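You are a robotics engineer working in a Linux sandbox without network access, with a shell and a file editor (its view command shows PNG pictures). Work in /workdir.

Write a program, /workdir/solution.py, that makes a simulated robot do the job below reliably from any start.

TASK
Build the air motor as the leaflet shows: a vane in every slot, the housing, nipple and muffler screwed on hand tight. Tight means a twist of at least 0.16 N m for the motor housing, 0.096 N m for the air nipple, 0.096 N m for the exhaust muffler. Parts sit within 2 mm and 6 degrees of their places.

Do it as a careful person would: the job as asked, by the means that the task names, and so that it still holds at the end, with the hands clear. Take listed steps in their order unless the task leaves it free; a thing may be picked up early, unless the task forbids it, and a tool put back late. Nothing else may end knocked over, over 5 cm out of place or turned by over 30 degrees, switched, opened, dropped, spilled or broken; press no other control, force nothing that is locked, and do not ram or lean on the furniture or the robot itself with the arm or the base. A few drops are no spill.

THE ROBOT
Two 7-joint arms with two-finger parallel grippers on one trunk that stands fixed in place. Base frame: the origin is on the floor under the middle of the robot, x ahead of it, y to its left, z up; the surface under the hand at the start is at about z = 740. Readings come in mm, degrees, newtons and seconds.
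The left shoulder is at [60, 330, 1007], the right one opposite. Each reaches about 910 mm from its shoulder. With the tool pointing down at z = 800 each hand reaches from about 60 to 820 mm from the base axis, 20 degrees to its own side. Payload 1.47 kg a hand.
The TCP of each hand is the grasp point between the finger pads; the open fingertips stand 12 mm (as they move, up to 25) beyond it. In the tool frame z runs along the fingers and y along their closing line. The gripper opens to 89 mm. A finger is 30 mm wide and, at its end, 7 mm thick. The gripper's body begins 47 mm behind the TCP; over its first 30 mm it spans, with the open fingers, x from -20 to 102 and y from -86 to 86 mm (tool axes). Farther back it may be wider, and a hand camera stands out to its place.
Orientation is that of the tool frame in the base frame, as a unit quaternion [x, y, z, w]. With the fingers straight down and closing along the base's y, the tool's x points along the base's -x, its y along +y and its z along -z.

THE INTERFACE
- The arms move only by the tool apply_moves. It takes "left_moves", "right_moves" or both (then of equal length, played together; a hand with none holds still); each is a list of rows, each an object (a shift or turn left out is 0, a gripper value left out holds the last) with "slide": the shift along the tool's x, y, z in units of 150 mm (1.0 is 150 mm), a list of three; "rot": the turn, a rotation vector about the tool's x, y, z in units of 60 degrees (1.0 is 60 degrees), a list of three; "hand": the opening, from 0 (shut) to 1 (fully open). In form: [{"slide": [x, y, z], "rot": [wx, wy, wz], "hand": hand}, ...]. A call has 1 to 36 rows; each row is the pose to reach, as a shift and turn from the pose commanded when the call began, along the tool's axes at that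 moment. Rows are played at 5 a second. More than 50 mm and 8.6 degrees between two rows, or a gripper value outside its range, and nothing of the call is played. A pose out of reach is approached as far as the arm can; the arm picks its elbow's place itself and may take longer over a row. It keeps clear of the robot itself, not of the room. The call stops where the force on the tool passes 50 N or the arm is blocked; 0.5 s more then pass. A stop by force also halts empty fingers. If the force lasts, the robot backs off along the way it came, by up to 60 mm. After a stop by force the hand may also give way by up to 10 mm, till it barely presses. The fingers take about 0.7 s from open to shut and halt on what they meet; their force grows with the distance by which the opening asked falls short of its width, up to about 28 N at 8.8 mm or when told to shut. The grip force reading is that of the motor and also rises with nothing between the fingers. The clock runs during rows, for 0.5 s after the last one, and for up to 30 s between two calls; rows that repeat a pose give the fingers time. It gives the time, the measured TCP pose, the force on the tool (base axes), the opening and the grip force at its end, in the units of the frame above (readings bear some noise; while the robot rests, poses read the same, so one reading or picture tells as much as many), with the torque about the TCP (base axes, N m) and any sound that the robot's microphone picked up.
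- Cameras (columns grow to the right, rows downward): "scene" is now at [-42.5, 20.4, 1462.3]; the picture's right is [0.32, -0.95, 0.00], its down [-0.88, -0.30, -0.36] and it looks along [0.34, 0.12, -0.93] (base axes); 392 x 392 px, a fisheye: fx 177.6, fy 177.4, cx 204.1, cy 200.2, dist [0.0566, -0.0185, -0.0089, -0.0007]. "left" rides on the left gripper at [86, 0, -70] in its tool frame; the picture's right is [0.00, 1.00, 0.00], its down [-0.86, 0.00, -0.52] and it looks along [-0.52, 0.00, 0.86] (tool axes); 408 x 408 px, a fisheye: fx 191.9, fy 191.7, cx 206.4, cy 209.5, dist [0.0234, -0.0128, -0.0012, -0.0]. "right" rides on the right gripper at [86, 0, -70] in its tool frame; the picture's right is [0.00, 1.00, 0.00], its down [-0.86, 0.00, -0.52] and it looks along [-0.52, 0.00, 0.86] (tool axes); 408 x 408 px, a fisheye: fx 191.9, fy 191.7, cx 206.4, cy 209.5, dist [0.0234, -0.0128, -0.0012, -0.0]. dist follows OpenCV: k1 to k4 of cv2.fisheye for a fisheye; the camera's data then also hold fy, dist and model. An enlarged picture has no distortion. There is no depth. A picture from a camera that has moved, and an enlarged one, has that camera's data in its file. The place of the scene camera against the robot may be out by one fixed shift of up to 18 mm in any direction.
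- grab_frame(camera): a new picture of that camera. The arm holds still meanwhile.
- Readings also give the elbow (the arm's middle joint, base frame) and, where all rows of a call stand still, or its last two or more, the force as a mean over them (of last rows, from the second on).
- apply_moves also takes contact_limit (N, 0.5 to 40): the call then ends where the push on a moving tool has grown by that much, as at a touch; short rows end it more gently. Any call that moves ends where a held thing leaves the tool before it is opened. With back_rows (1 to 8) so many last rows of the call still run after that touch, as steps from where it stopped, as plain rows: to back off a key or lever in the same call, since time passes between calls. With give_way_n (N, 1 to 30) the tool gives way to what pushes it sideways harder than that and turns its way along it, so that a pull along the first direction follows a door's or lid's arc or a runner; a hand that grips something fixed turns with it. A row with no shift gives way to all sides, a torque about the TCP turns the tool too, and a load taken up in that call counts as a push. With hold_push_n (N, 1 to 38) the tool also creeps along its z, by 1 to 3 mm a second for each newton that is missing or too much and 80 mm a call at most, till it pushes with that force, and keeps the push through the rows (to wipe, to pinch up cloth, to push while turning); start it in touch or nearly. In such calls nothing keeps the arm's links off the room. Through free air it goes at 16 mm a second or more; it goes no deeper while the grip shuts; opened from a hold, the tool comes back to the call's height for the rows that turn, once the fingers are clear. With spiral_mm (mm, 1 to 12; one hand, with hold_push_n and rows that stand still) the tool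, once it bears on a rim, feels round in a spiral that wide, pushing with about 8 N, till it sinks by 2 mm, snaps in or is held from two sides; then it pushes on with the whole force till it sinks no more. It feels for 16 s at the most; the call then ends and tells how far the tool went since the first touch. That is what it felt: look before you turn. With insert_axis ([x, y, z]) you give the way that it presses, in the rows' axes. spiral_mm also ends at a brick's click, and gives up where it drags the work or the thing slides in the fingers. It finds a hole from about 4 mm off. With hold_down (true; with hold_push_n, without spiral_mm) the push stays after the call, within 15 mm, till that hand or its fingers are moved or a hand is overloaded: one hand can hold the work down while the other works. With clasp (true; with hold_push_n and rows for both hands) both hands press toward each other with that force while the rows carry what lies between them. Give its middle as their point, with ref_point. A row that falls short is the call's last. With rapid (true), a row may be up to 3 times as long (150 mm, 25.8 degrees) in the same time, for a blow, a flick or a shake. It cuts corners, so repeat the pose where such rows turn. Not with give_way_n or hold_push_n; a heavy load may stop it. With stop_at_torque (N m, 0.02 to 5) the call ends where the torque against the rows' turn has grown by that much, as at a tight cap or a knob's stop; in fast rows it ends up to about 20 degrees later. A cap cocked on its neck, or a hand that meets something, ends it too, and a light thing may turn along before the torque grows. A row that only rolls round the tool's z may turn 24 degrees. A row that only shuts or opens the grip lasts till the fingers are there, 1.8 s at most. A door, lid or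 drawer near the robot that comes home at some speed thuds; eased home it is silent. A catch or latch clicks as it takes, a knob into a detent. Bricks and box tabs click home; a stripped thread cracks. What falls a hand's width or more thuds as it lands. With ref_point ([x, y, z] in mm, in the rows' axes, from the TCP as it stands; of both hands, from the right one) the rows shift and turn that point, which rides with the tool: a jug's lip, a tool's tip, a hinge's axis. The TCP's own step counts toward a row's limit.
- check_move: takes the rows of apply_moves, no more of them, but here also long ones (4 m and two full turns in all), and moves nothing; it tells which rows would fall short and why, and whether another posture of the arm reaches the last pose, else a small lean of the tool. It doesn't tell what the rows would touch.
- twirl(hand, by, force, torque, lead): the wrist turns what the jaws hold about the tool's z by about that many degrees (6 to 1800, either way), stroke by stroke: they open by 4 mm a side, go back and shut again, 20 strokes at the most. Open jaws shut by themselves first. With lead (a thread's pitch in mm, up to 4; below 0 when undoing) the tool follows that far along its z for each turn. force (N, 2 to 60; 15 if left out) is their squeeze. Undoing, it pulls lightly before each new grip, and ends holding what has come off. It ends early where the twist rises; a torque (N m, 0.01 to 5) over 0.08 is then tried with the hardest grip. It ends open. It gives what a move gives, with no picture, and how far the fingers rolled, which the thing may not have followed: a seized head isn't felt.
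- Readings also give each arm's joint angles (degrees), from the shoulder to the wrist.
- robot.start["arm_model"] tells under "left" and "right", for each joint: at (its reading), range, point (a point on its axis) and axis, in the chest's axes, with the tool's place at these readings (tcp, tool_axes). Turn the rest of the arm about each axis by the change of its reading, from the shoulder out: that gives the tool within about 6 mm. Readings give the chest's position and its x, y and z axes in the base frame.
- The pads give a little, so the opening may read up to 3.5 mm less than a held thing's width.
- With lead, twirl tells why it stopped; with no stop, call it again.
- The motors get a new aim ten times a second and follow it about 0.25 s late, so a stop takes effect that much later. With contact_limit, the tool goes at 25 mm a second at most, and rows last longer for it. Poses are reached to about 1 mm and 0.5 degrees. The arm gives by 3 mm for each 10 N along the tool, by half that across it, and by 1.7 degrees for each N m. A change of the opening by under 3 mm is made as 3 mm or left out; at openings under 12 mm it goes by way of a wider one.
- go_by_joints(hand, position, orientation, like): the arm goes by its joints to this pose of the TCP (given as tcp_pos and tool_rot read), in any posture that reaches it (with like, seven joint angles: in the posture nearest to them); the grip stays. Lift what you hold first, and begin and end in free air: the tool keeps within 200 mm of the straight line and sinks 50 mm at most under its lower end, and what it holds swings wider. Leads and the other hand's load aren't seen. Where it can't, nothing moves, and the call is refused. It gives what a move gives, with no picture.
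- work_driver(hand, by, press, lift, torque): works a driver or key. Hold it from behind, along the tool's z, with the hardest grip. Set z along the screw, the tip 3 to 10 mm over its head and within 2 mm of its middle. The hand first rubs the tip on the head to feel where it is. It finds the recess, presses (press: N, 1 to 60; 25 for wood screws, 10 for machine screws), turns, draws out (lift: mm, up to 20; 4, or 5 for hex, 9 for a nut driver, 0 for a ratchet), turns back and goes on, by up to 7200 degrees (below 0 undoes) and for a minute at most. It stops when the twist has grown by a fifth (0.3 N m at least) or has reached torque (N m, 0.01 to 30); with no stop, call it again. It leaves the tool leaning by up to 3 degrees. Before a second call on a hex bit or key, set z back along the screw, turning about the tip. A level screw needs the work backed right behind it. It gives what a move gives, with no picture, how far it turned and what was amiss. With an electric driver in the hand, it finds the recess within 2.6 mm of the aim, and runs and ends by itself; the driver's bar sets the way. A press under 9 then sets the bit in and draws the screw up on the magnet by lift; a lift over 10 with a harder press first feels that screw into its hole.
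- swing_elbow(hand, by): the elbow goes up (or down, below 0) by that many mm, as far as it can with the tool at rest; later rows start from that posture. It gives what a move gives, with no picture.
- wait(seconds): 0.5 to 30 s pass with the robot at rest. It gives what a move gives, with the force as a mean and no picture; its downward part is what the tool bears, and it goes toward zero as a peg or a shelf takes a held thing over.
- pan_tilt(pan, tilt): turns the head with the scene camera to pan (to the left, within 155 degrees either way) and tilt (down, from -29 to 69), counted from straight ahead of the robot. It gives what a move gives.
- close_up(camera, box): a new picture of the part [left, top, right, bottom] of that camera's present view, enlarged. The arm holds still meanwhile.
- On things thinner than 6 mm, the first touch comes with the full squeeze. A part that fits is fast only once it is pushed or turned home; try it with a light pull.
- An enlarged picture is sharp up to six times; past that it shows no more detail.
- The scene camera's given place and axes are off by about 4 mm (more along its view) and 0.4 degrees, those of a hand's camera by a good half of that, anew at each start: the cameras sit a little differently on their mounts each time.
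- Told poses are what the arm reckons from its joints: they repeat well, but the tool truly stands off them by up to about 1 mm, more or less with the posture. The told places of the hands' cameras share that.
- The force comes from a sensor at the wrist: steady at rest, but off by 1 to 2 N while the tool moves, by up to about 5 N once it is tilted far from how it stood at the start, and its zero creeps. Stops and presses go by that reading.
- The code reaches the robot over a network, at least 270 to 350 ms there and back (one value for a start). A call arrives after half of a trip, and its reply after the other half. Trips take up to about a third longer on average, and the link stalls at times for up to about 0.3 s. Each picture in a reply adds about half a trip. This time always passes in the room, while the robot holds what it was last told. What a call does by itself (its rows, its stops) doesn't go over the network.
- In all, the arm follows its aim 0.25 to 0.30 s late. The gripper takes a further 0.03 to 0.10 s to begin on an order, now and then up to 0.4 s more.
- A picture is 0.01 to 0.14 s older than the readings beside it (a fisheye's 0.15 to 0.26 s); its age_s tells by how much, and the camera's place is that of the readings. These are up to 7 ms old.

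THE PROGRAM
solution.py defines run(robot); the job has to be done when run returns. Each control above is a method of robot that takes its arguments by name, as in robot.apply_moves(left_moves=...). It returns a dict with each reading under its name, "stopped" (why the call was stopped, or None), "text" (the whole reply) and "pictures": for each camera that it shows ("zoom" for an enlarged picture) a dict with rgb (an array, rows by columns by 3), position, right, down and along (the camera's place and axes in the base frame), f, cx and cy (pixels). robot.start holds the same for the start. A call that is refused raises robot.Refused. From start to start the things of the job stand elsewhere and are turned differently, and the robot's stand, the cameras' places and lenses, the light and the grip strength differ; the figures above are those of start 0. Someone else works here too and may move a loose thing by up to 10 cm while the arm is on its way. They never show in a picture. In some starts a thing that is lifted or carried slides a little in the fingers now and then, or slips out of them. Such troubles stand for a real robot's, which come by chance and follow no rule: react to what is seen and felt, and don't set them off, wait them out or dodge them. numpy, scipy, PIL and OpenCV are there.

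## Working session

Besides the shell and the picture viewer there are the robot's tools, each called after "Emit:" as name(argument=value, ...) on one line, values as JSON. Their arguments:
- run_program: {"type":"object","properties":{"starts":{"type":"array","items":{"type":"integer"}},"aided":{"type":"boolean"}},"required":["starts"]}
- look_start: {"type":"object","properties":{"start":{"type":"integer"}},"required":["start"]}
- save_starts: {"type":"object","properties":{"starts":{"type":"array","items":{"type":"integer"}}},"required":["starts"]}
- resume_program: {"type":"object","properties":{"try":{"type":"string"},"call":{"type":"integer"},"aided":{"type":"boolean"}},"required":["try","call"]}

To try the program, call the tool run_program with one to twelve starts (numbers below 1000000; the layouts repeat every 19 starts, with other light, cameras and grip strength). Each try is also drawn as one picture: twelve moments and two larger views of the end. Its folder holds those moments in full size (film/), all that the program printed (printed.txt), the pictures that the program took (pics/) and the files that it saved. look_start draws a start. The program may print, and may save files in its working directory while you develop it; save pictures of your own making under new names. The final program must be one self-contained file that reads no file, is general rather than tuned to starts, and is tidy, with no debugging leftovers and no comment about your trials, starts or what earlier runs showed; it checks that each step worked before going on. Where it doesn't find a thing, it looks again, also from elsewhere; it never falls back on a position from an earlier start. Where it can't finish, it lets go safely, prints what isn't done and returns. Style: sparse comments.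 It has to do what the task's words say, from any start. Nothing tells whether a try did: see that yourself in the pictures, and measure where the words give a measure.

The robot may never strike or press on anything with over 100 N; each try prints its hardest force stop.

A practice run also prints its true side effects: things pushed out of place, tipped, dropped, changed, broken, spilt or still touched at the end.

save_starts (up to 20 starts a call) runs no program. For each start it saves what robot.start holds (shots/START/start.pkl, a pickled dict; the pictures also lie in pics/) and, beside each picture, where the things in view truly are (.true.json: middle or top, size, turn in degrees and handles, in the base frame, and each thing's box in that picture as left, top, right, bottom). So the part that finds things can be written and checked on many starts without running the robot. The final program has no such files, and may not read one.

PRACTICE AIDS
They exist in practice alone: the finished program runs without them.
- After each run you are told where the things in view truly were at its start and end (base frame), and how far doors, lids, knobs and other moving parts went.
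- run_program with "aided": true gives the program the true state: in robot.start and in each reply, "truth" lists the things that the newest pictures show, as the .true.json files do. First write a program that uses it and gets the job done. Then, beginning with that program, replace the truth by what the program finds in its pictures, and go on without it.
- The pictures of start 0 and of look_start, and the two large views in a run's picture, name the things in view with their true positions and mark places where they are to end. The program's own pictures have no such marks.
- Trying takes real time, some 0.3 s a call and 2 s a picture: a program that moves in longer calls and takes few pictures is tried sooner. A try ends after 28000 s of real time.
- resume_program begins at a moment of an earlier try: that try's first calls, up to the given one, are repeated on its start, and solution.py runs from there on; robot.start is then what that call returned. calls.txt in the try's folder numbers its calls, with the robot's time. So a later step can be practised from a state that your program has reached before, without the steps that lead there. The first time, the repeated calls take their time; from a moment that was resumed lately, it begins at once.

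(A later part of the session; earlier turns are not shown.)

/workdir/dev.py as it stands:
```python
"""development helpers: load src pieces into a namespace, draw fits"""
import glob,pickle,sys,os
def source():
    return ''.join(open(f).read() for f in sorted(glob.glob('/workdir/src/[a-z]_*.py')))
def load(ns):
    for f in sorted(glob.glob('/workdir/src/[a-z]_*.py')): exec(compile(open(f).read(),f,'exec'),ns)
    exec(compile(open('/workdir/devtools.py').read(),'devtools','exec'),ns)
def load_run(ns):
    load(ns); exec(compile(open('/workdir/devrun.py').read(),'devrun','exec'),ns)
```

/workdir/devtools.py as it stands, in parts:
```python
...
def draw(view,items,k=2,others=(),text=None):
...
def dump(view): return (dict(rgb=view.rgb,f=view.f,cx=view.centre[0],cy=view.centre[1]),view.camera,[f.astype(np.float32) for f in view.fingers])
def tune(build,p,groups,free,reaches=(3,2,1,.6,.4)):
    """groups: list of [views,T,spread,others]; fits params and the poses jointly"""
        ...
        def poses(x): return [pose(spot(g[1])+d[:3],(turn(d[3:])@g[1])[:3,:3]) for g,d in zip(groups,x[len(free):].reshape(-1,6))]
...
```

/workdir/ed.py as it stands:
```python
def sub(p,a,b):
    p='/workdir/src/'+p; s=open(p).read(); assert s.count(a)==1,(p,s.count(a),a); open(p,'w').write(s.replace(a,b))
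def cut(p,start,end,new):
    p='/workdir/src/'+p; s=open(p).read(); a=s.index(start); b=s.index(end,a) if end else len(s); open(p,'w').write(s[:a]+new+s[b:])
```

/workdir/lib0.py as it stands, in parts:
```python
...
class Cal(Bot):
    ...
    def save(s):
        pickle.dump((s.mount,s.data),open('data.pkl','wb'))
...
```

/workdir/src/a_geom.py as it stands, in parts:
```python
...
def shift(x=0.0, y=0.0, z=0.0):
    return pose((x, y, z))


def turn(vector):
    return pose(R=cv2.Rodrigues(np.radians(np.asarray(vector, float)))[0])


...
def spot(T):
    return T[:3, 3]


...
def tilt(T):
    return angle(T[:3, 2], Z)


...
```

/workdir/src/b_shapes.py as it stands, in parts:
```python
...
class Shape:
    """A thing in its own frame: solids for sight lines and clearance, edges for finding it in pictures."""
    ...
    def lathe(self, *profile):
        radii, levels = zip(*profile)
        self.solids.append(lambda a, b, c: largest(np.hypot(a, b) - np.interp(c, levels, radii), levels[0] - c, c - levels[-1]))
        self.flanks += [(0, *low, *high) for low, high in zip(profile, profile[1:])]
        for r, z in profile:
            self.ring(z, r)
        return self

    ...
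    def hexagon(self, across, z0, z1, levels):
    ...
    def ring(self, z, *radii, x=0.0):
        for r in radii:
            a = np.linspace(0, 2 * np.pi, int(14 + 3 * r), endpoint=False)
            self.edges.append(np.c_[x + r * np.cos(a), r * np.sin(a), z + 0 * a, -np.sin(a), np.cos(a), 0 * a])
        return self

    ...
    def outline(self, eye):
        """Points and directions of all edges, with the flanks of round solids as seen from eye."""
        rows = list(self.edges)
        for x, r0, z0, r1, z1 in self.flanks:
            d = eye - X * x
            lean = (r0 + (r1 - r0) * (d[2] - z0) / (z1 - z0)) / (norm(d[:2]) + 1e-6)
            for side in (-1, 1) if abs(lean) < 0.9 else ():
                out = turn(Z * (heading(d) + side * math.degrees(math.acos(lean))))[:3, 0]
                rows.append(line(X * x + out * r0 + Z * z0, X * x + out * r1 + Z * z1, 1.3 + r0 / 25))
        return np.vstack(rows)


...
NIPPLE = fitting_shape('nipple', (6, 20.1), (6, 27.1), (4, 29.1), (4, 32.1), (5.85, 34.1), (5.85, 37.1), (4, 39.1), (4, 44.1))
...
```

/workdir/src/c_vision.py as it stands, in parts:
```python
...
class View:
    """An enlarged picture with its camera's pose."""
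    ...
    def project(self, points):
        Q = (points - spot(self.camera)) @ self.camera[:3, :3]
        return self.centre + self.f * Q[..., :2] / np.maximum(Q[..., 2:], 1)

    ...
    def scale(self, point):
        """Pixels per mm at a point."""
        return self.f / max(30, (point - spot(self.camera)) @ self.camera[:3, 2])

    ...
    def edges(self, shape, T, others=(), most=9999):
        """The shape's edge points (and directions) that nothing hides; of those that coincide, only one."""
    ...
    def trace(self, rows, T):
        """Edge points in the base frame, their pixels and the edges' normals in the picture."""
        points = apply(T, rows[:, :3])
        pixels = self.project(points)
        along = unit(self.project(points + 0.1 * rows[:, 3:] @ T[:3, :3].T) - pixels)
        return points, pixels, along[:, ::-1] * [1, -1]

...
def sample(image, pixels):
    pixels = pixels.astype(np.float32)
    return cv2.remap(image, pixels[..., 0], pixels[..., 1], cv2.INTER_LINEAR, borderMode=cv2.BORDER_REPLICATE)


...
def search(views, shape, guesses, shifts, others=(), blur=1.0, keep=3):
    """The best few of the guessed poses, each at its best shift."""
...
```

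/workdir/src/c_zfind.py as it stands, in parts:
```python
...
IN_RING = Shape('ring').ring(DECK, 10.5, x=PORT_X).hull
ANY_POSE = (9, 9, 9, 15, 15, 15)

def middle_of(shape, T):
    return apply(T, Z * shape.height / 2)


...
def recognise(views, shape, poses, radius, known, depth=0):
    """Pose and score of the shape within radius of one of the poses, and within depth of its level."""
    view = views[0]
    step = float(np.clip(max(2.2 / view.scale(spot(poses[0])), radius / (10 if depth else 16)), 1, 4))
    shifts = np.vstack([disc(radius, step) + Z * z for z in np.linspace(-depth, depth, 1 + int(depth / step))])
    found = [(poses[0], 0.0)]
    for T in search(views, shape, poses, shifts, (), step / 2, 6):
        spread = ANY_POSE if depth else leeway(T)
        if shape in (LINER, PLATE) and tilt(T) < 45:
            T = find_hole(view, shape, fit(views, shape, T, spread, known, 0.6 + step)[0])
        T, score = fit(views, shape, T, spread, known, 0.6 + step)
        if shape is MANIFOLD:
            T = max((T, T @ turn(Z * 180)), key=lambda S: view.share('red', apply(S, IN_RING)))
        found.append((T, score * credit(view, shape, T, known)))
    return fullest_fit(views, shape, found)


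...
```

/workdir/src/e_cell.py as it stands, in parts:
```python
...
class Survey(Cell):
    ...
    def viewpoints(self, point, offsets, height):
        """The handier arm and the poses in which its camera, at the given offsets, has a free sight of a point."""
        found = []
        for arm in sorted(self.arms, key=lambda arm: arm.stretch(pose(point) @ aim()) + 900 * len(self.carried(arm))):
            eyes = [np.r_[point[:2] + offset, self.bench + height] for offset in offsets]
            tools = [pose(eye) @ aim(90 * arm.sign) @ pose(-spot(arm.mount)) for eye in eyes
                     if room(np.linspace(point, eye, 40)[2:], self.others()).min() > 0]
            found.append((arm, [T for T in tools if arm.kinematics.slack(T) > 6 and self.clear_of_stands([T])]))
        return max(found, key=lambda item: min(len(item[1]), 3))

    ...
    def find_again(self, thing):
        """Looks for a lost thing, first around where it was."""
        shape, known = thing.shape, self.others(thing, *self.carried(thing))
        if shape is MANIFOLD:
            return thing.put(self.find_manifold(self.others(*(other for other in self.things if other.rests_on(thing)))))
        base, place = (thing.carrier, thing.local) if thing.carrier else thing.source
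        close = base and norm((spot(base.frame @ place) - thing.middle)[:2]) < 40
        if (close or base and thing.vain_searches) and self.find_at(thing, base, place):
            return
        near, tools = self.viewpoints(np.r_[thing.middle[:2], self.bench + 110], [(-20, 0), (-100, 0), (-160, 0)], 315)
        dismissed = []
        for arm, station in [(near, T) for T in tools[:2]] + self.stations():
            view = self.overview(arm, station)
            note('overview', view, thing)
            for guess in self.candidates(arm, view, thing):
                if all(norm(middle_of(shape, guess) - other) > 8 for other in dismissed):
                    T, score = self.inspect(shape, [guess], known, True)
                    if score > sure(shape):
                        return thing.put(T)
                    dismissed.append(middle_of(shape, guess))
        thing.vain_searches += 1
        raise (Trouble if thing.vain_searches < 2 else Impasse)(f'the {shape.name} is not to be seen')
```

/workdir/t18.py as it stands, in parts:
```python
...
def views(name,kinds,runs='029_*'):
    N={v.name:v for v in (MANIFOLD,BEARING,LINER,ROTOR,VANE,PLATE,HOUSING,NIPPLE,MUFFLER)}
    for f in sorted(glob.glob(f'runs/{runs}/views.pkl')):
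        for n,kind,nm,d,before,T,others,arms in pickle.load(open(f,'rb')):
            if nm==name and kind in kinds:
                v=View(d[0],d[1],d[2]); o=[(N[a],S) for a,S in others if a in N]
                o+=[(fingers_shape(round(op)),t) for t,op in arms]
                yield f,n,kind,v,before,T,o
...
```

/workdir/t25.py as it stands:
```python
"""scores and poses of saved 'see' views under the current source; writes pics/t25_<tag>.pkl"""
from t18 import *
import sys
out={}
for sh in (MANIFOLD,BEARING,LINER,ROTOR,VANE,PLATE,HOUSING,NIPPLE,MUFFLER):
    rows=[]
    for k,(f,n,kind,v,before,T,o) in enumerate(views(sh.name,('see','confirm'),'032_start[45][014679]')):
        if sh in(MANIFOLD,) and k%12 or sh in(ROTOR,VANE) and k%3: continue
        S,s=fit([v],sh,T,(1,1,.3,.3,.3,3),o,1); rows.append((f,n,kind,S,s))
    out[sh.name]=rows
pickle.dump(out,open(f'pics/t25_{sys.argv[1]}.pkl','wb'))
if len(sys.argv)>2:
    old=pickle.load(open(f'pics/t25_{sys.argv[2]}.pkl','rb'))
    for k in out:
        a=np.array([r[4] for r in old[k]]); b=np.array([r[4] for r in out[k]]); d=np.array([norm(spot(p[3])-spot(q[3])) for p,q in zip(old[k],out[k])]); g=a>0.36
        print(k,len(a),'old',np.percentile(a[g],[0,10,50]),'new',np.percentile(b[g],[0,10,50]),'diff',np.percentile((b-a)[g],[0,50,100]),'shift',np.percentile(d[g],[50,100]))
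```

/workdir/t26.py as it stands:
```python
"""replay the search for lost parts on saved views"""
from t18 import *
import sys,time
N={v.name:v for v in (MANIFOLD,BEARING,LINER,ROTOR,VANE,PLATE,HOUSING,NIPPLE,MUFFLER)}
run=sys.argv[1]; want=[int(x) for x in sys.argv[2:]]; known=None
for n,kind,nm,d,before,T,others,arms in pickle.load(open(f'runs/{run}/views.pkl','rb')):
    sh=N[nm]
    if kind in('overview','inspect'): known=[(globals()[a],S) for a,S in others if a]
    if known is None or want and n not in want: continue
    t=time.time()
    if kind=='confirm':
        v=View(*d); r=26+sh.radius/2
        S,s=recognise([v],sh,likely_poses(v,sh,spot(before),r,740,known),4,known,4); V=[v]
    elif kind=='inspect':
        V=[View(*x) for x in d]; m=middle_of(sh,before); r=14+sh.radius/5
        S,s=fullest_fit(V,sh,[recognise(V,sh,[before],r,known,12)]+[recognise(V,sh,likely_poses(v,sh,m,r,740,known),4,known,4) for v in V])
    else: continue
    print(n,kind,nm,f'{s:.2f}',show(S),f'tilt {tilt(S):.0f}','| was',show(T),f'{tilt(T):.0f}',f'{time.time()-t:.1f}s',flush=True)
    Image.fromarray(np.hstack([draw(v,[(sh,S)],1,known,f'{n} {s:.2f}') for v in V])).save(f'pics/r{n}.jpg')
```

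```bash
cd /workdir && grep -H "nipple" runs/032_*/log.txt | grep -E "confirm|inspect|see nip" | sed 's/runs.032_start//; s/.log.txt//' | awk '$5>0.3' | cut -c1-85 | head -60; python3 -c "
from PIL import Image
im=Image.new('RGB',(1632,816))
im.paste(Image.open('/workdir/runs/032_start49/o042.jpg'),(0,0)); im.paste(Image.open('/workdir/runs/032_start49/o416.jpg'),(0,408)); im.paste(Image.open('/workdir/runs/032_start49/o059.jpg').resize((408,408)),(1224,0)); im.paste(Image.open('/workdir/runs/032_start49/o395.jpg').resize((408,408)),(1224,408)); im.save('/workdir/pics/v.png')"
```

```text
46:[43 67s] confirm nipple 0.44 [374.56 -109.25 748.45] h-52.2 z(-45.3,-35.1) d [0. 0
46:[52 84s] inspect nipple 0.38 [374.67 -109.36 748.33] h-52.4 z(-45.4,-35.0) seed [ 
46:[389 716s] see nipple 0.56 [374.51 -109.83 748.47] h-52.4 z(-45.4,-34.9) d [-0.16 
46:[405 744s] see nipple 0.71 [519.88 95.83 758.05] h104.0 z(0.1,-0.3) d [66.33  0.11
46:[495 884s] see nipple 0.81 [519.48 96.13 754.18] h104.5 z(-0.0,-0.1) d [66.15 -0.1
47:[34 54s] confirm nipple 0.50 [543.45 -327.52 748.67] h-164.6 z(-15.3,55.2) d [0. 0
47:[375 682s] see nipple 0.59 [544.21 -324.98 748.47] h-164.4 z(-15.4,55.2) d [ 0.76 
47:[391 713s] see nipple 0.73 [618.54 -4.13 758.56] h119.6 z(-0.8,0.6) d [66.37  0.2 
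47:[479 855s] see nipple 0.79 [618.77 -3.86 754.58] h119.9 z(0.3,0.1) d [66.1  -0.36 
49:[32 53s] confirm nipple 0.44 [493.15 29.82 748.28] h86.7 z(57.2,-3.3) d [0. 0. 0.]
49:[42 76s] inspect nipple 0.35 [491.64 30.97 747.69] h84.8 z(57.1,-5.1) seed [515.17
49:[59 121s] confirm nipple 0.49 [492.09 30.89 748.36] h86.7 z(57.2,-3.3) d [0. 0. 0.
49:[395 765s] confirm nipple 0.35 [490.23 34.68 736.65] h93.4 z(7.4,-3.1) d [ 1.98  2
49:[396 765s] confirm nipple 0.37 [492.36 27.01 743.61] h92.7 z(56.9,-1.0) d [-21.75 
49:[397 765s] confirm nipple 0.39 [533.89 86.71 806.95] h-56.8 z(-7.8,-5.0) d [ 11.63
49:[398 765s] confirm nipple 0.31 [468.42 203.51 738.11] h-16.0 z(-8.5,-27.4) d [ 4.1
49:[416 853s] inspect nipple 0.49 [520.61 28.66 748.20] h-94.3 z(-57.1,4.3) seed [492
49:[419 880s] see nipple 0.51 [520.78 28.18 748.20] h-94.6 z(-57.1,4.6) d [ 0.17 -0.4
49:[435 910s] see nipple 0.75 [569.64 145.90 758.22] h120.9 z(-1.0,0.4) d [66.22  0.1
49:[518 1052s] see nipple 0.79 [570.49 145.70 754.60] h125.7 z(0.1,0.5) d [65.68 -0.1
50:[28 40s] confirm nipple 0.56 [455.53 -454.04 748.26] h-67.0 z(-52.7,-22.4) d [0. 0
50:[401 779s] see nipple 0.57 [455.25 -451.44 748.47] h-66.4 z(-52.5,-23.0) d [-0.28 
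50:[424 832s] see nipple 0.76 [520.46 46.04 759.27] h118.9 z(-0.8,0.5) d [66.37  0.23
50:[512 988s] see nipple 0.62 [519.42 46.24 753.37] h178.9 z(0.2,0.1) d [65.93 -0.16 
51:[27 40s] confirm nipple 0.46 [544.45 -214.84 748.41] h-161.7 z(-18.0,54.4) d [0. 0
51:[36 58s] inspect nipple 0.41 [544.47 -214.40 748.03] h-161.8 z(-17.9,54.4) seed [ 
51:[410 778s] see nipple 0.54 [544.69 -212.86 747.61] h-162.0 z(-17.7,54.5) d [ 0.23 
51:[426 808s] see nipple 0.76 [620.08 96.46 758.31] h119.6 z(-0.2,0.1) d [66.17 -0.08
51:[514 956s] see nipple 0.78 [620.23 96.30 754.49] h120.2 z(-0.0,0.1) d [66.06 -0.39
52:[37 63s] confirm nipple 0.34 [377.47 -116.21 748.35] h6.7 z(6.7,-56.9) d [0. 0. 0.
52:[46 77s] inspect nipple 0.38 [377.40 -116.25 747.67] h6.7 z(6.7,-56.9) seed [ 380.
53:[44 72s] confirm nipple 0.53 [564.65 -297.56 748.50] h3.9 z(3.9,-57.2) d [0. 0. 0.
54:[29 39s] confirm nipple 0.42 [598.41 -249.56 748.50] h-33.3 z(-31.5,-47.9) d [0. 0
54:[38 59s] inspect nipple 0.49 [598.41 -249.14 748.43] h-33.2 z(-31.4,-47.9) seed [ 
54:[395 735s] see nipple 0.71 [598.55 -249.33 748.48] h-33.2 z(-31.4,-47.9) d [ 0.13 
54:[410 771s] see nipple 0.56 [383.56 63.53 748.18] h150.1 z(28.6,49.6) d [ 2.22  0.3
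54:[427 803s] see nipple 0.76 [519.24 145.41 758.57] h120.0 z(-0.9,0.7) d [66.31  0.2
54:[515 942s] see nipple 0.83 [519.19 145.01 754.00] h126.4 z(0.2,0.4) d [65.9  -0.13
60:[42 69s] confirm nipple 0.45 [776.34 -184.49 748.63] h-97.3 z(-56.8,7.2) d [0. 0. 
60:[51 87s] inspect nipple 0.51 [776.37 -183.73 749.54] h-97.3 z(-56.8,7.3) seed [ 75
60:[404 781s] see nipple 0.42 [776.29 -183.40 749.31] h-97.0 z(-56.8,7.2) d [-0.08  0
60:[414 801s] confirm nipple 0.32 [747.75 -171.55 732.58] h30.8 z(-2.1,0.8) d [-11.53
60:[415 801s] confirm nipple 0.38 [754.80 -171.93 736.95] h-62.9 z(-12.6,1.7) d [-17.
60:[416 801s] confirm nipple 0.53 [691.11 -149.96 757.66] h-147.8 z(-4.3,9.0) d [ 0.6
60:[418 801s] confirm nipple 0.34 [649.42 -31.53 738.18] h15.3 z(0.1,-36.4) d [-5.86 
60:[437 911s] inspect nipple 0.47 [775.63 -176.77 750.72] h-96.3 z(-56.7,6.3) seed [ 
60:[440 939s] see nipple 0.43 [775.65 -176.35 750.36] h-98.1 z(-56.5,8.1) d [ 0.02  0
60:[450 959s] confirm nipple 0.34 [755.89 -152.26 735.66] h-93.7 z(-11.4,0.3) d [-3.2
60:[451 959s] confirm nipple 0.32 [747.32 -150.33 736.93] h-157.2 z(-1.3,-2.0) d [-24
60:[452 959s] confirm nipple 0.52 [696.19 -149.69 772.11] h-132.4 z(-12.7,10.9) d [ 5
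60:[473 1030s] inspect nipple 0.47 [776.03 -162.49 751.10] h-108.3 z(-53.6,17.7) seed
60:[476 1048s] see nipple 0.59 [775.84 -162.13 751.25] h-108.5 z(-53.5,17.9) d [-0.19
60:[490 1082s] see nipple 0.54 [602.46 -89.21 751.66] h-150.2 z(-28.1,49.1) d [ 1.01 
60:[506 1112s] see nipple 0.72 [692.28 -11.90 758.08] h104.3 z(-0.6,0.6) d [66.38  0.
60:[601 1280s] see nipple 0.80 [691.62 -11.36 753.75] h109.7 z(0.0,0.2) d [65.99 -0.0
67:[38 66s] confirm nipple 0.47 [622.73 -113.78 748.37] h-63.7 z(-51.4,-25.4) d [0. 0
67:[47 80s] inspect nipple 0.46 [623.37 -113.64 749.48] h-63.7 z(-51.4,-25.4) seed [ 
```

View /workdir/pics/v.png

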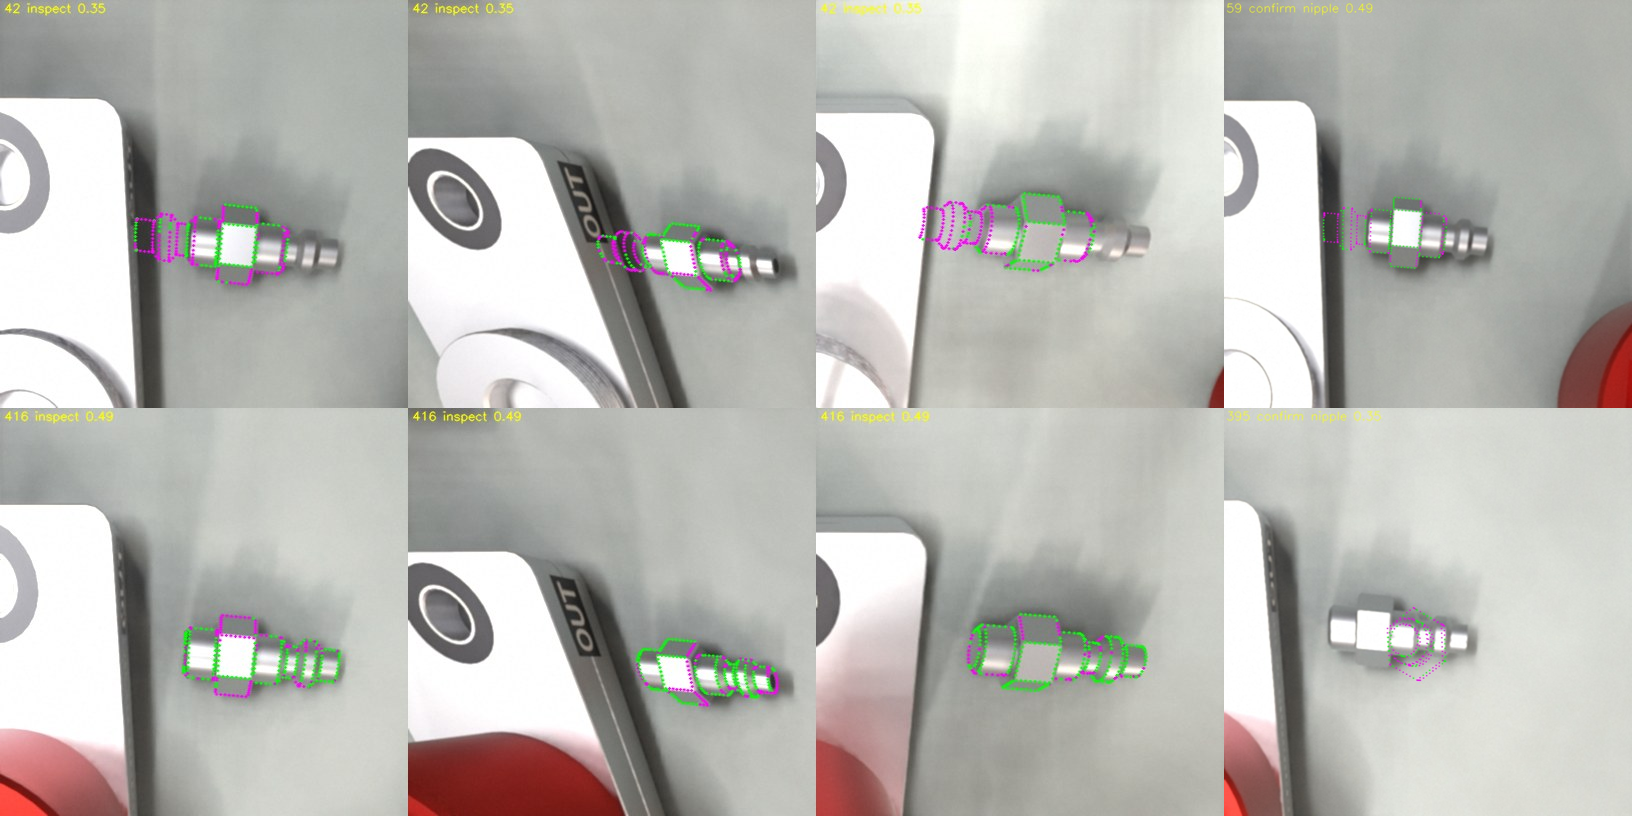

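```bash
cd /workdir && cat > t27.py <<'E'
from t18 import *
import collections,sys
sh=globals()[sys.argv[1]]
G=[]
for f in sorted(glob.glob('runs/03*/views.pkl')+glob.glob('runs/029*/views.pkl')):
    for n,kind,nm,d,before,T,others,arms in pickle.load(open(f,'rb')):
        if nm==sh.name and kind in('see','inspect') and 80<tilt(T)<100 and abs(T[2,3]-749)<2.5 and not('start49' in f and n<400):
            V=[View(*x) for x in (d if kind=='inspect' else [d])]
            S,s=fit(V,sh,T,(1,1,.5,2,2,2),(),1)
            if s>0.42: G.append([V,S,(2,2,1,3,3,3),[]])
print(len(G),sum(len(g[0]) for g in G))
acc=collections.defaultdict(list)
for V,T,_,_ in G:
    for v in V:
        rows=v.edges(sh,T); P,uv,nn=v.trace(rows,T); d=np.c_[nn[:,0]**2-nn[:,1]**2,2*nn.prod(1)]
        m=(sample(v.flow,uv[None])[0]*d).sum(1)
        for r,x in zip(rows,m):
            key=('ring',round(r[2],1),round(np.hypot(*r[:2]))*(not 8.7<r[2]<20.2 or abs(np.hypot(*r[:2])-6)<.3)) if abs(r[5])<.01 else ('hexline',0,0) if np.hypot(*r[:2])>9 else ('flank',int(r[2]//2*2),0)
            acc[key].append(x)
for k in sorted(acc): print(k,round(len(acc[k])/sum(len(g[0]) for g in G),1),round(float(np.mean(acc[k])),2))
pickle.dump([[ [dump(v) for v in g[0]]]+g[1:] for g in G],open(f'pics/G_{sh.name}.pkl','wb'))
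E
python3 t27.py NIPPLE
```

```text
29 57
('flank', 0, 0) 0.7 0.72
('flank', 2, 0) 1.9 0.67
('flank', 4, 0) 3.8 0.69
('flank', 6, 0) 1.4 0.67
('flank', 20, 0) 1.8 0.68
('flank', 22, 0) 1.9 0.7
('flank', 24, 0) 3.8 0.72
('flank', 28, 0) 1.6 0.65
('flank', 30, 0) 3.5 0.8
('flank', 32, 0) 1.7 0.62
('flank', 34, 0) 1.9 0.63
('flank', 38, 0) 1.5 0.63
('flank', 40, 0) 3.9 0.7
('flank', 42, 0) 1.8 0.63
('hexline', 0, 0) 30.4 0.79
('ring', np.float64(0.0), 5) 14.9 0.63
('ring', np.float64(1.2), 6) 14.9 0.56
('ring', np.float64(8.8), np.int64(6)) 6.6 0.5
('ring', np.float64(9.7), np.int64(0)) 19.2 0.59
('ring', np.float64(19.4), np.int64(0)) 19.4 0.58
('ring', np.float64(20.1), np.int64(6)) 12.9 0.45
('ring', np.float64(27.1), 6) 16.4 0.42
('ring', np.float64(29.1), 4) 11.4 0.24
('ring', np.float64(32.1), 4) 11.4 0.25
('ring', np.float64(34.1), 6) 15.4 0.38
('ring', np.float64(37.1), 6) 15.5 0.42
('ring', np.float64(39.1), 4) 11.4 0.27
('ring', np.float64(44.1), 4) 14.7 0.42
```

```bash
cd /workdir && cat > t28.py <<'E'
from t18 import *
G=[[[View(*d) for d in g[0]]]+g[1:] for g in pickle.load(open('pics/G_nipple.pkl','rb'))][::2]
def build(p):
    s=Shape('nipple',44.1,10,60).lathe((p['ra'],p['za']),(p['rb'],p['zb']),(p['rb'],8.8)).lathe((p['r0'],20.1),(p['r0'],p['z1']),(p['r2'],p['z2']),(p['r2'],p['z3']),(p['r4'],p['z4']),(p['r4'],p['z5']),(p['r6'],p['z6']),(p['r6'],p['z7']))
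    return s.hexagon(p['hex'],8.8,20.1,(9.67,p['zh']))
p=dict(ra=5.1,za=0,rb=6.2,zb=1.2,r0=6,z1=27.1,r2=4,z2=29.1,z3=32.1,r4=5.85,z4=34.1,z5=37.1,r6=4,z6=39.1,z7=44.1,hex=17.05,zh=19.35)
p=tune(build,p,G,list(p),(1,.6,.4))
s=build(p); print(np.mean([fit(g[0],s,g[1],g[2],(),1)[1] for g in G]),np.mean([fit(g[0],NIPPLE,g[1],g[2],(),1)[1] for g in G]))
G.sort(key=lambda g:-g[0][0].scale(spot(g[1])))
ims=[]
for g in G[:4]:
    v=g[0][0]; c=v.project(middle_of(s,g[1])).astype(int)*4; h=int(v.scale(spot(g[1]))*4*27)
    for im in (cv2.resize(v.rgb,None,fx=4,fy=4,interpolation=cv2.INTER_CUBIC),draw(v,[(s,g[1])],4)):
        ims.append(cv2.resize(im[max(0,c[1]-h):c[1]+h,max(0,c[0]-h):c[0]+h],(400,400),interpolation=cv2.INTER_AREA))
Image.fromarray(np.vstack([np.hstack(ims[::2]),np.hstack(ims[1::2])])).save('pics/v.png')
E
timeout 560 python3 t28.py
```

```text
{'ra': 4.91, 'za': 0.07, 'rb': 6.18, 'zb': 1.26, 'r0': 6.01, 'z1': 27.14, 'r2': 4.03, 'z2': 29.11, 'z3': 32.12, 'r4': 5.79, 'z4': 34.06, 'z5': 37.14, 'r6': 4.01, 'z6': 39.1, 'z7': 44.14, 'hex': 17.09, 'zh': 19.32}
0.5405085141892957 0.5349175068636112
```

View /workdir/pics/v.png

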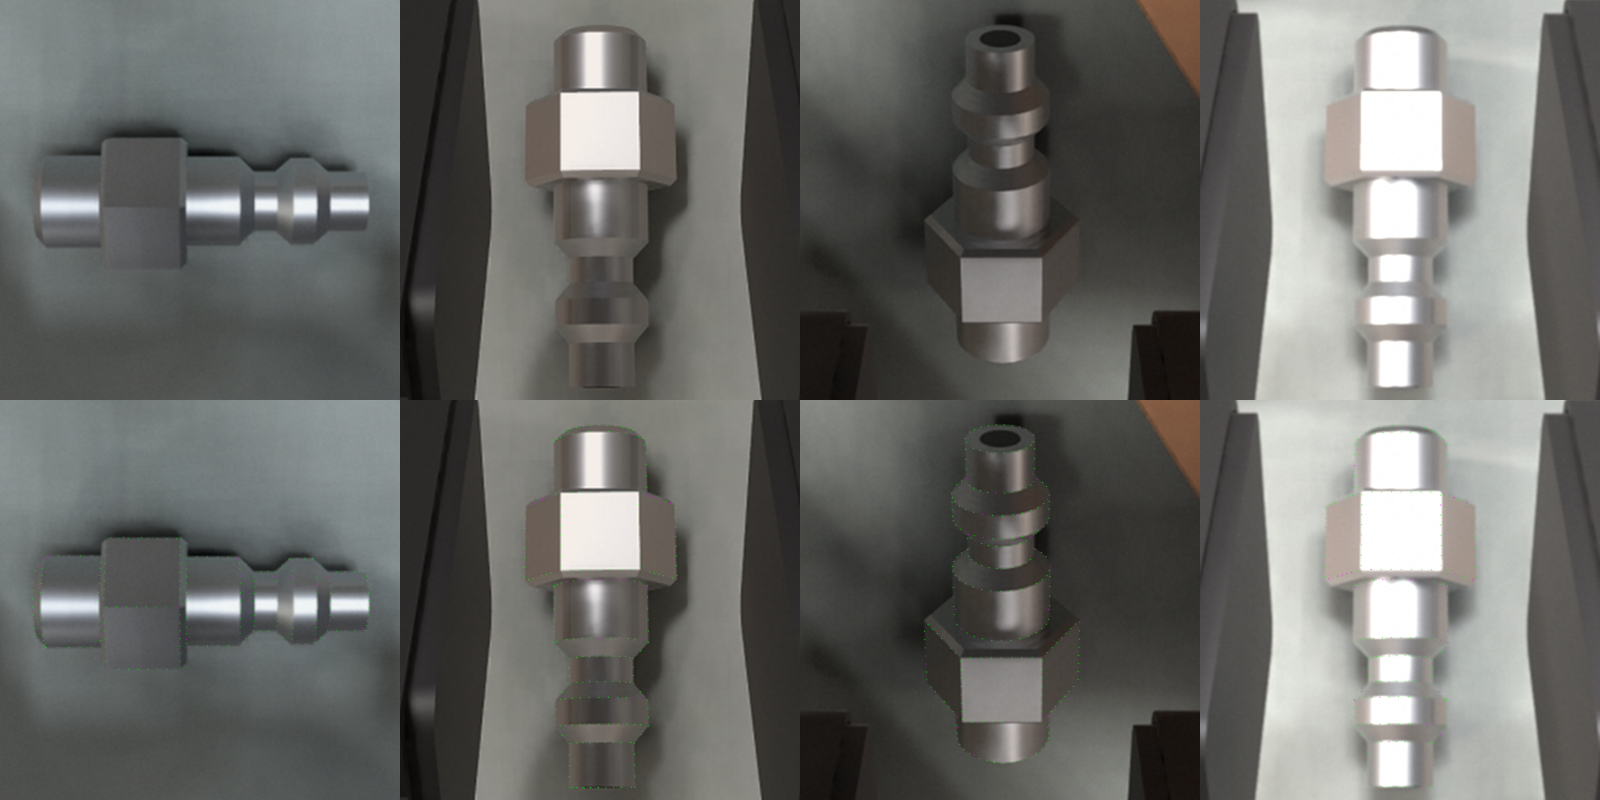

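```bash
cd /workdir && python3 - <<'E'
from ed import *
sub('b_shapes.py','''        for r, z in profile:
            self.ring(z, r)
''','''        for k, (r, z) in enumerate(profile):
            if r > min(radii) or k in (0, len(profile) - 1):
                self.ring(z, r)
''')
sub('b_shapes.py','1.3 + r0 / 25','0.7 + r0 / 15')
cut('c_zfind.py','''    found = [(poses[0], 0.0)]
    for T in search(''','''        spread = ANY''','''    found, starts = [(poses[0], 0.0)], search(views, shape, poses, shifts, (), step / 2, 6)
    if shape is NIPPLE:
        starts += [T @ END_FOR_END for T in starts[:3] if abs(tilt(T) - 90) < 25]
    for T in starts:
''')
sub('c_zfind.py','''ANY_POSE = (9''','''END_FOR_END = shift(z=28.9) @ turn(X * 180)
ANY_POSE = (9''')
sub('e_cell.py','''[np.r_[point[:2] + offset, self.bench + height]''','''[np.r_[point[:2] + np.multiply(offset, (1, arm.sign)), self.bench + height]''')
sub('e_cell.py','[(-20, 0), (-100, 0), (-160, 0)], 315)','[(-20, -60), (-100, -60), (-160, -60)], 315)')
E
python3 t25.py new2 old; export OMP_NUM_THREADS=1;  python3 t26.py 032_start49 42 45 46 53 54 55 59 395 396 397 398 407 416 > /tmp/a.txt & python3 t26.py 032_start60 414 415 416 417 418 428 437 450 451 452 464 473; wait; cat /tmp/a.txt
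```

```text
manifold 26 old [0.89 0.9  0.96] new [0.89 0.9  0.96] diff [-0.01  0.    0.01] shift [0.   0.02]
bearing 24 old [0.77 0.79 0.89] new [0.77 0.8  0.9 ] diff [-0.    0.    0.02] shift [0.   0.01]
liner 26 old [0.37 0.39 0.83] new [0.38 0.39 0.84] diff [-0.01  0.    0.01] shift [0.01 0.05]
rotor 45 old [0.72 0.79 0.91] new [0.67 0.78 0.91] diff [-0.05 -0.    0.01] shift [0.01 0.05]
vane 25 old [0.57 0.59 0.66] new [0.61 0.63 0.69] diff [-0.02  0.02  0.14] shift [0.02 0.17]
end plate 22 old [0.72 0.81 0.9 ] new [0.72 0.81 0.9 ] diff [-0.  0.  0.] shift [0.   0.01]
housing 24 old [0.68 0.76 0.83] new [0.68 0.76 0.83] diff [-0.    0.    0.05] shift [0.01 0.02]
nipple 39 old [0.38 0.43 0.58] new [0.29 0.47 0.71] diff [-0.1   0.05  0.17] shift [0.01 0.12]
muffler 28 old [0.55 0.6  0.67] new [0.54 0.6  0.7 ] diff [-0.04  0.02  0.06] shift [0.02 0.16]
414 confirm nipple 0.62 [775.48 -177.34 749.95] h-96.5 z(-56.6,6.5) tilt 96 | was [747.75 -171.55 732.58] h30.8 z(-2.1,0.8) 2 7.3s
415 confirm nipple 0.60 [775.40 -177.35 750.25] h-96.6 z(-56.6,6.5) tilt 96 | was [754.80 -171.93 736.95] h-62.9 z(-12.6,1.7) 13 7.3s
416 confirm nipple 0.57 [697.06 -144.44 771.86] h-64.4 z(-14.6,-0.5) tilt 15 | was [691.11 -149.96 757.66] h-147.8 z(-4.3,9.0) 10 7.3s
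417 confirm nipple 0.22 [654.38 -153.41 772.88] h104.9 z(53.2,14.2) tilt 74 | was [654.41 -153.24 773.95] h104.2 z(53.5,13.3) 74 6.6s
418 confirm nipple 0.35 [659.98 -40.54 758.86] h89.1 z(6.2,4.9) tilt 8 | was [649.42 -31.53 738.18] h15.3 z(0.1,-36.4) 39 6.9s
428 inspect nipple 0.27 [694.53 -148.35 743.32] h-149.9 z(-4.8,9.0) tilt 10 | was [695.97 -148.59 744.94] h-152.8 z(-7.6,5.9) 10 10.5s
437 inspect nipple 0.56 [775.61 -176.77 750.74] h-96.3 z(-56.7,6.3) tilt 96 | was [775.63 -176.77 750.72] h-96.3 z(-56.7,6.3) 96 11.6s
450 confirm nipple 0.63 [775.55 -162.84 752.08] h-108.4 z(-53.6,17.8) tilt 100 | was [755.89 -152.26 735.66] h-93.7 z(-11.4,0.3) 11 7.3s
451 confirm nipple 0.61 [775.58 -162.73 751.92] h-108.4 z(-53.4,17.8) tilt 101 | was [747.32 -150.33 736.93] h-157.2 z(-1.3,-2.0) 2 7.4s
452 confirm nipple 0.57 [697.23 -143.83 771.20] h-66.1 z(-14.8,0.9) tilt 15 | was [696.19 -149.69 772.11] h-132.4 z(-12.7,10.9) 17 7.4s
464 inspect nipple 0.29 [696.89 -144.90 759.90] h-89.2 z(-34.6,3.4) tilt 37 | was [693.94 -135.53 759.27] h-62.0 z(-29.8,-14.0) 35 12.0s
473 inspect nipple 0.57 [776.01 -162.51 751.16] h-108.4 z(-53.6,17.8) tilt 100 | was [776.03 -162.49 751.10] h-108.3 z(-53.6,17.7) 100 13.3s
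42 inspect nipple 0.59 [520.39 28.56 747.75] h-94.5 z(-57.1,4.5) tilt 90 | was [491.64 30.97 747.69] h84.8 z(57.1,-5.1) 90 12.5s
45 confirm nipple 0.31 [476.68 -240.82 781.91] h6.9 z(2.4,-56.7) tilt 82 | was [482.89 -290.57 748.27] h-101.7 z(-56.1,11.6) 89 7.3s
46 confirm nipple 0.20 [319.42 26.49 756.51] h-65.8 z(-51.8,-24.4) tilt 92 | was [314.22 25.68 748.23] h-62.0 z(-50.8,-26.5) 89 7.2s
53 confirm nipple 0.23 [265.34 382.86 748.45] h138.8 z(33.1,37.4) tilt 61 | was [306.33 395.87 748.61] h-179.2 z(-0.8,57.3) 90 6.7s
54 confirm nipple 0.29 [452.65 412.53 748.85] h113.9 z(17.4,7.5) tilt 19 | was [477.96 432.05 748.50] h0.0 z(0.0,-57.3) 90 6.4s
55 confirm nipple 0.22 [350.81 334.26 750.07] h36.0 z(9.0,-33.3) tilt 37 | was [365.30 319.13 748.89] h165.9 z(13.3,55.7) 91 6.5s
59 confirm nipple 0.65 [520.83 29.01 748.38] h-94.4 z(-57.1,4.4) tilt 90 | was [492.09 30.89 748.36] h86.7 z(57.2,-3.3) 90 6.5s
395 confirm nipple 0.40 [491.86 30.96 750.83] h86.0 z(57.0,-4.0) tilt 86 | was [490.23 34.68 736.65] h93.4 z(7.4,-3.1) 8 6.7s
396 confirm nipple 0.51 [520.14 28.84 749.02] h-94.5 z(-57.1,4.5) tilt 89 | was [492.36 27.01 743.61] h92.7 z(56.9,-1.0) 84 7.3s
397 confirm nipple 0.34 [519.78 85.88 819.32] h-91.2 z(56.7,-0.9) tilt 82 | was [533.89 86.71 806.95] h-56.8 z(-7.8,-5.0) 9 7.4s
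398 confirm nipple 0.34 [445.21 208.66 755.41] h28.8 z(9.6,-18.8) tilt 22 | was [468.42 203.51 738.11] h-16.0 z(-8.5,-27.4) 30 7.5s
407 inspect nipple 0.22 [527.14 112.57 739.60] h-1.7 z(-1.7,-37.9) tilt 42 | was [526.41 108.68 737.72] h2.9 z(-0.7,-15.5) 16 12.8s
416 inspect nipple 0.56 [520.57 28.68 748.10] h-94.3 z(-57.1,4.3) tilt 90 | was [520.61 28.66 748.20] h-94.3 z(-57.1,4.3) 90 13.1s
```

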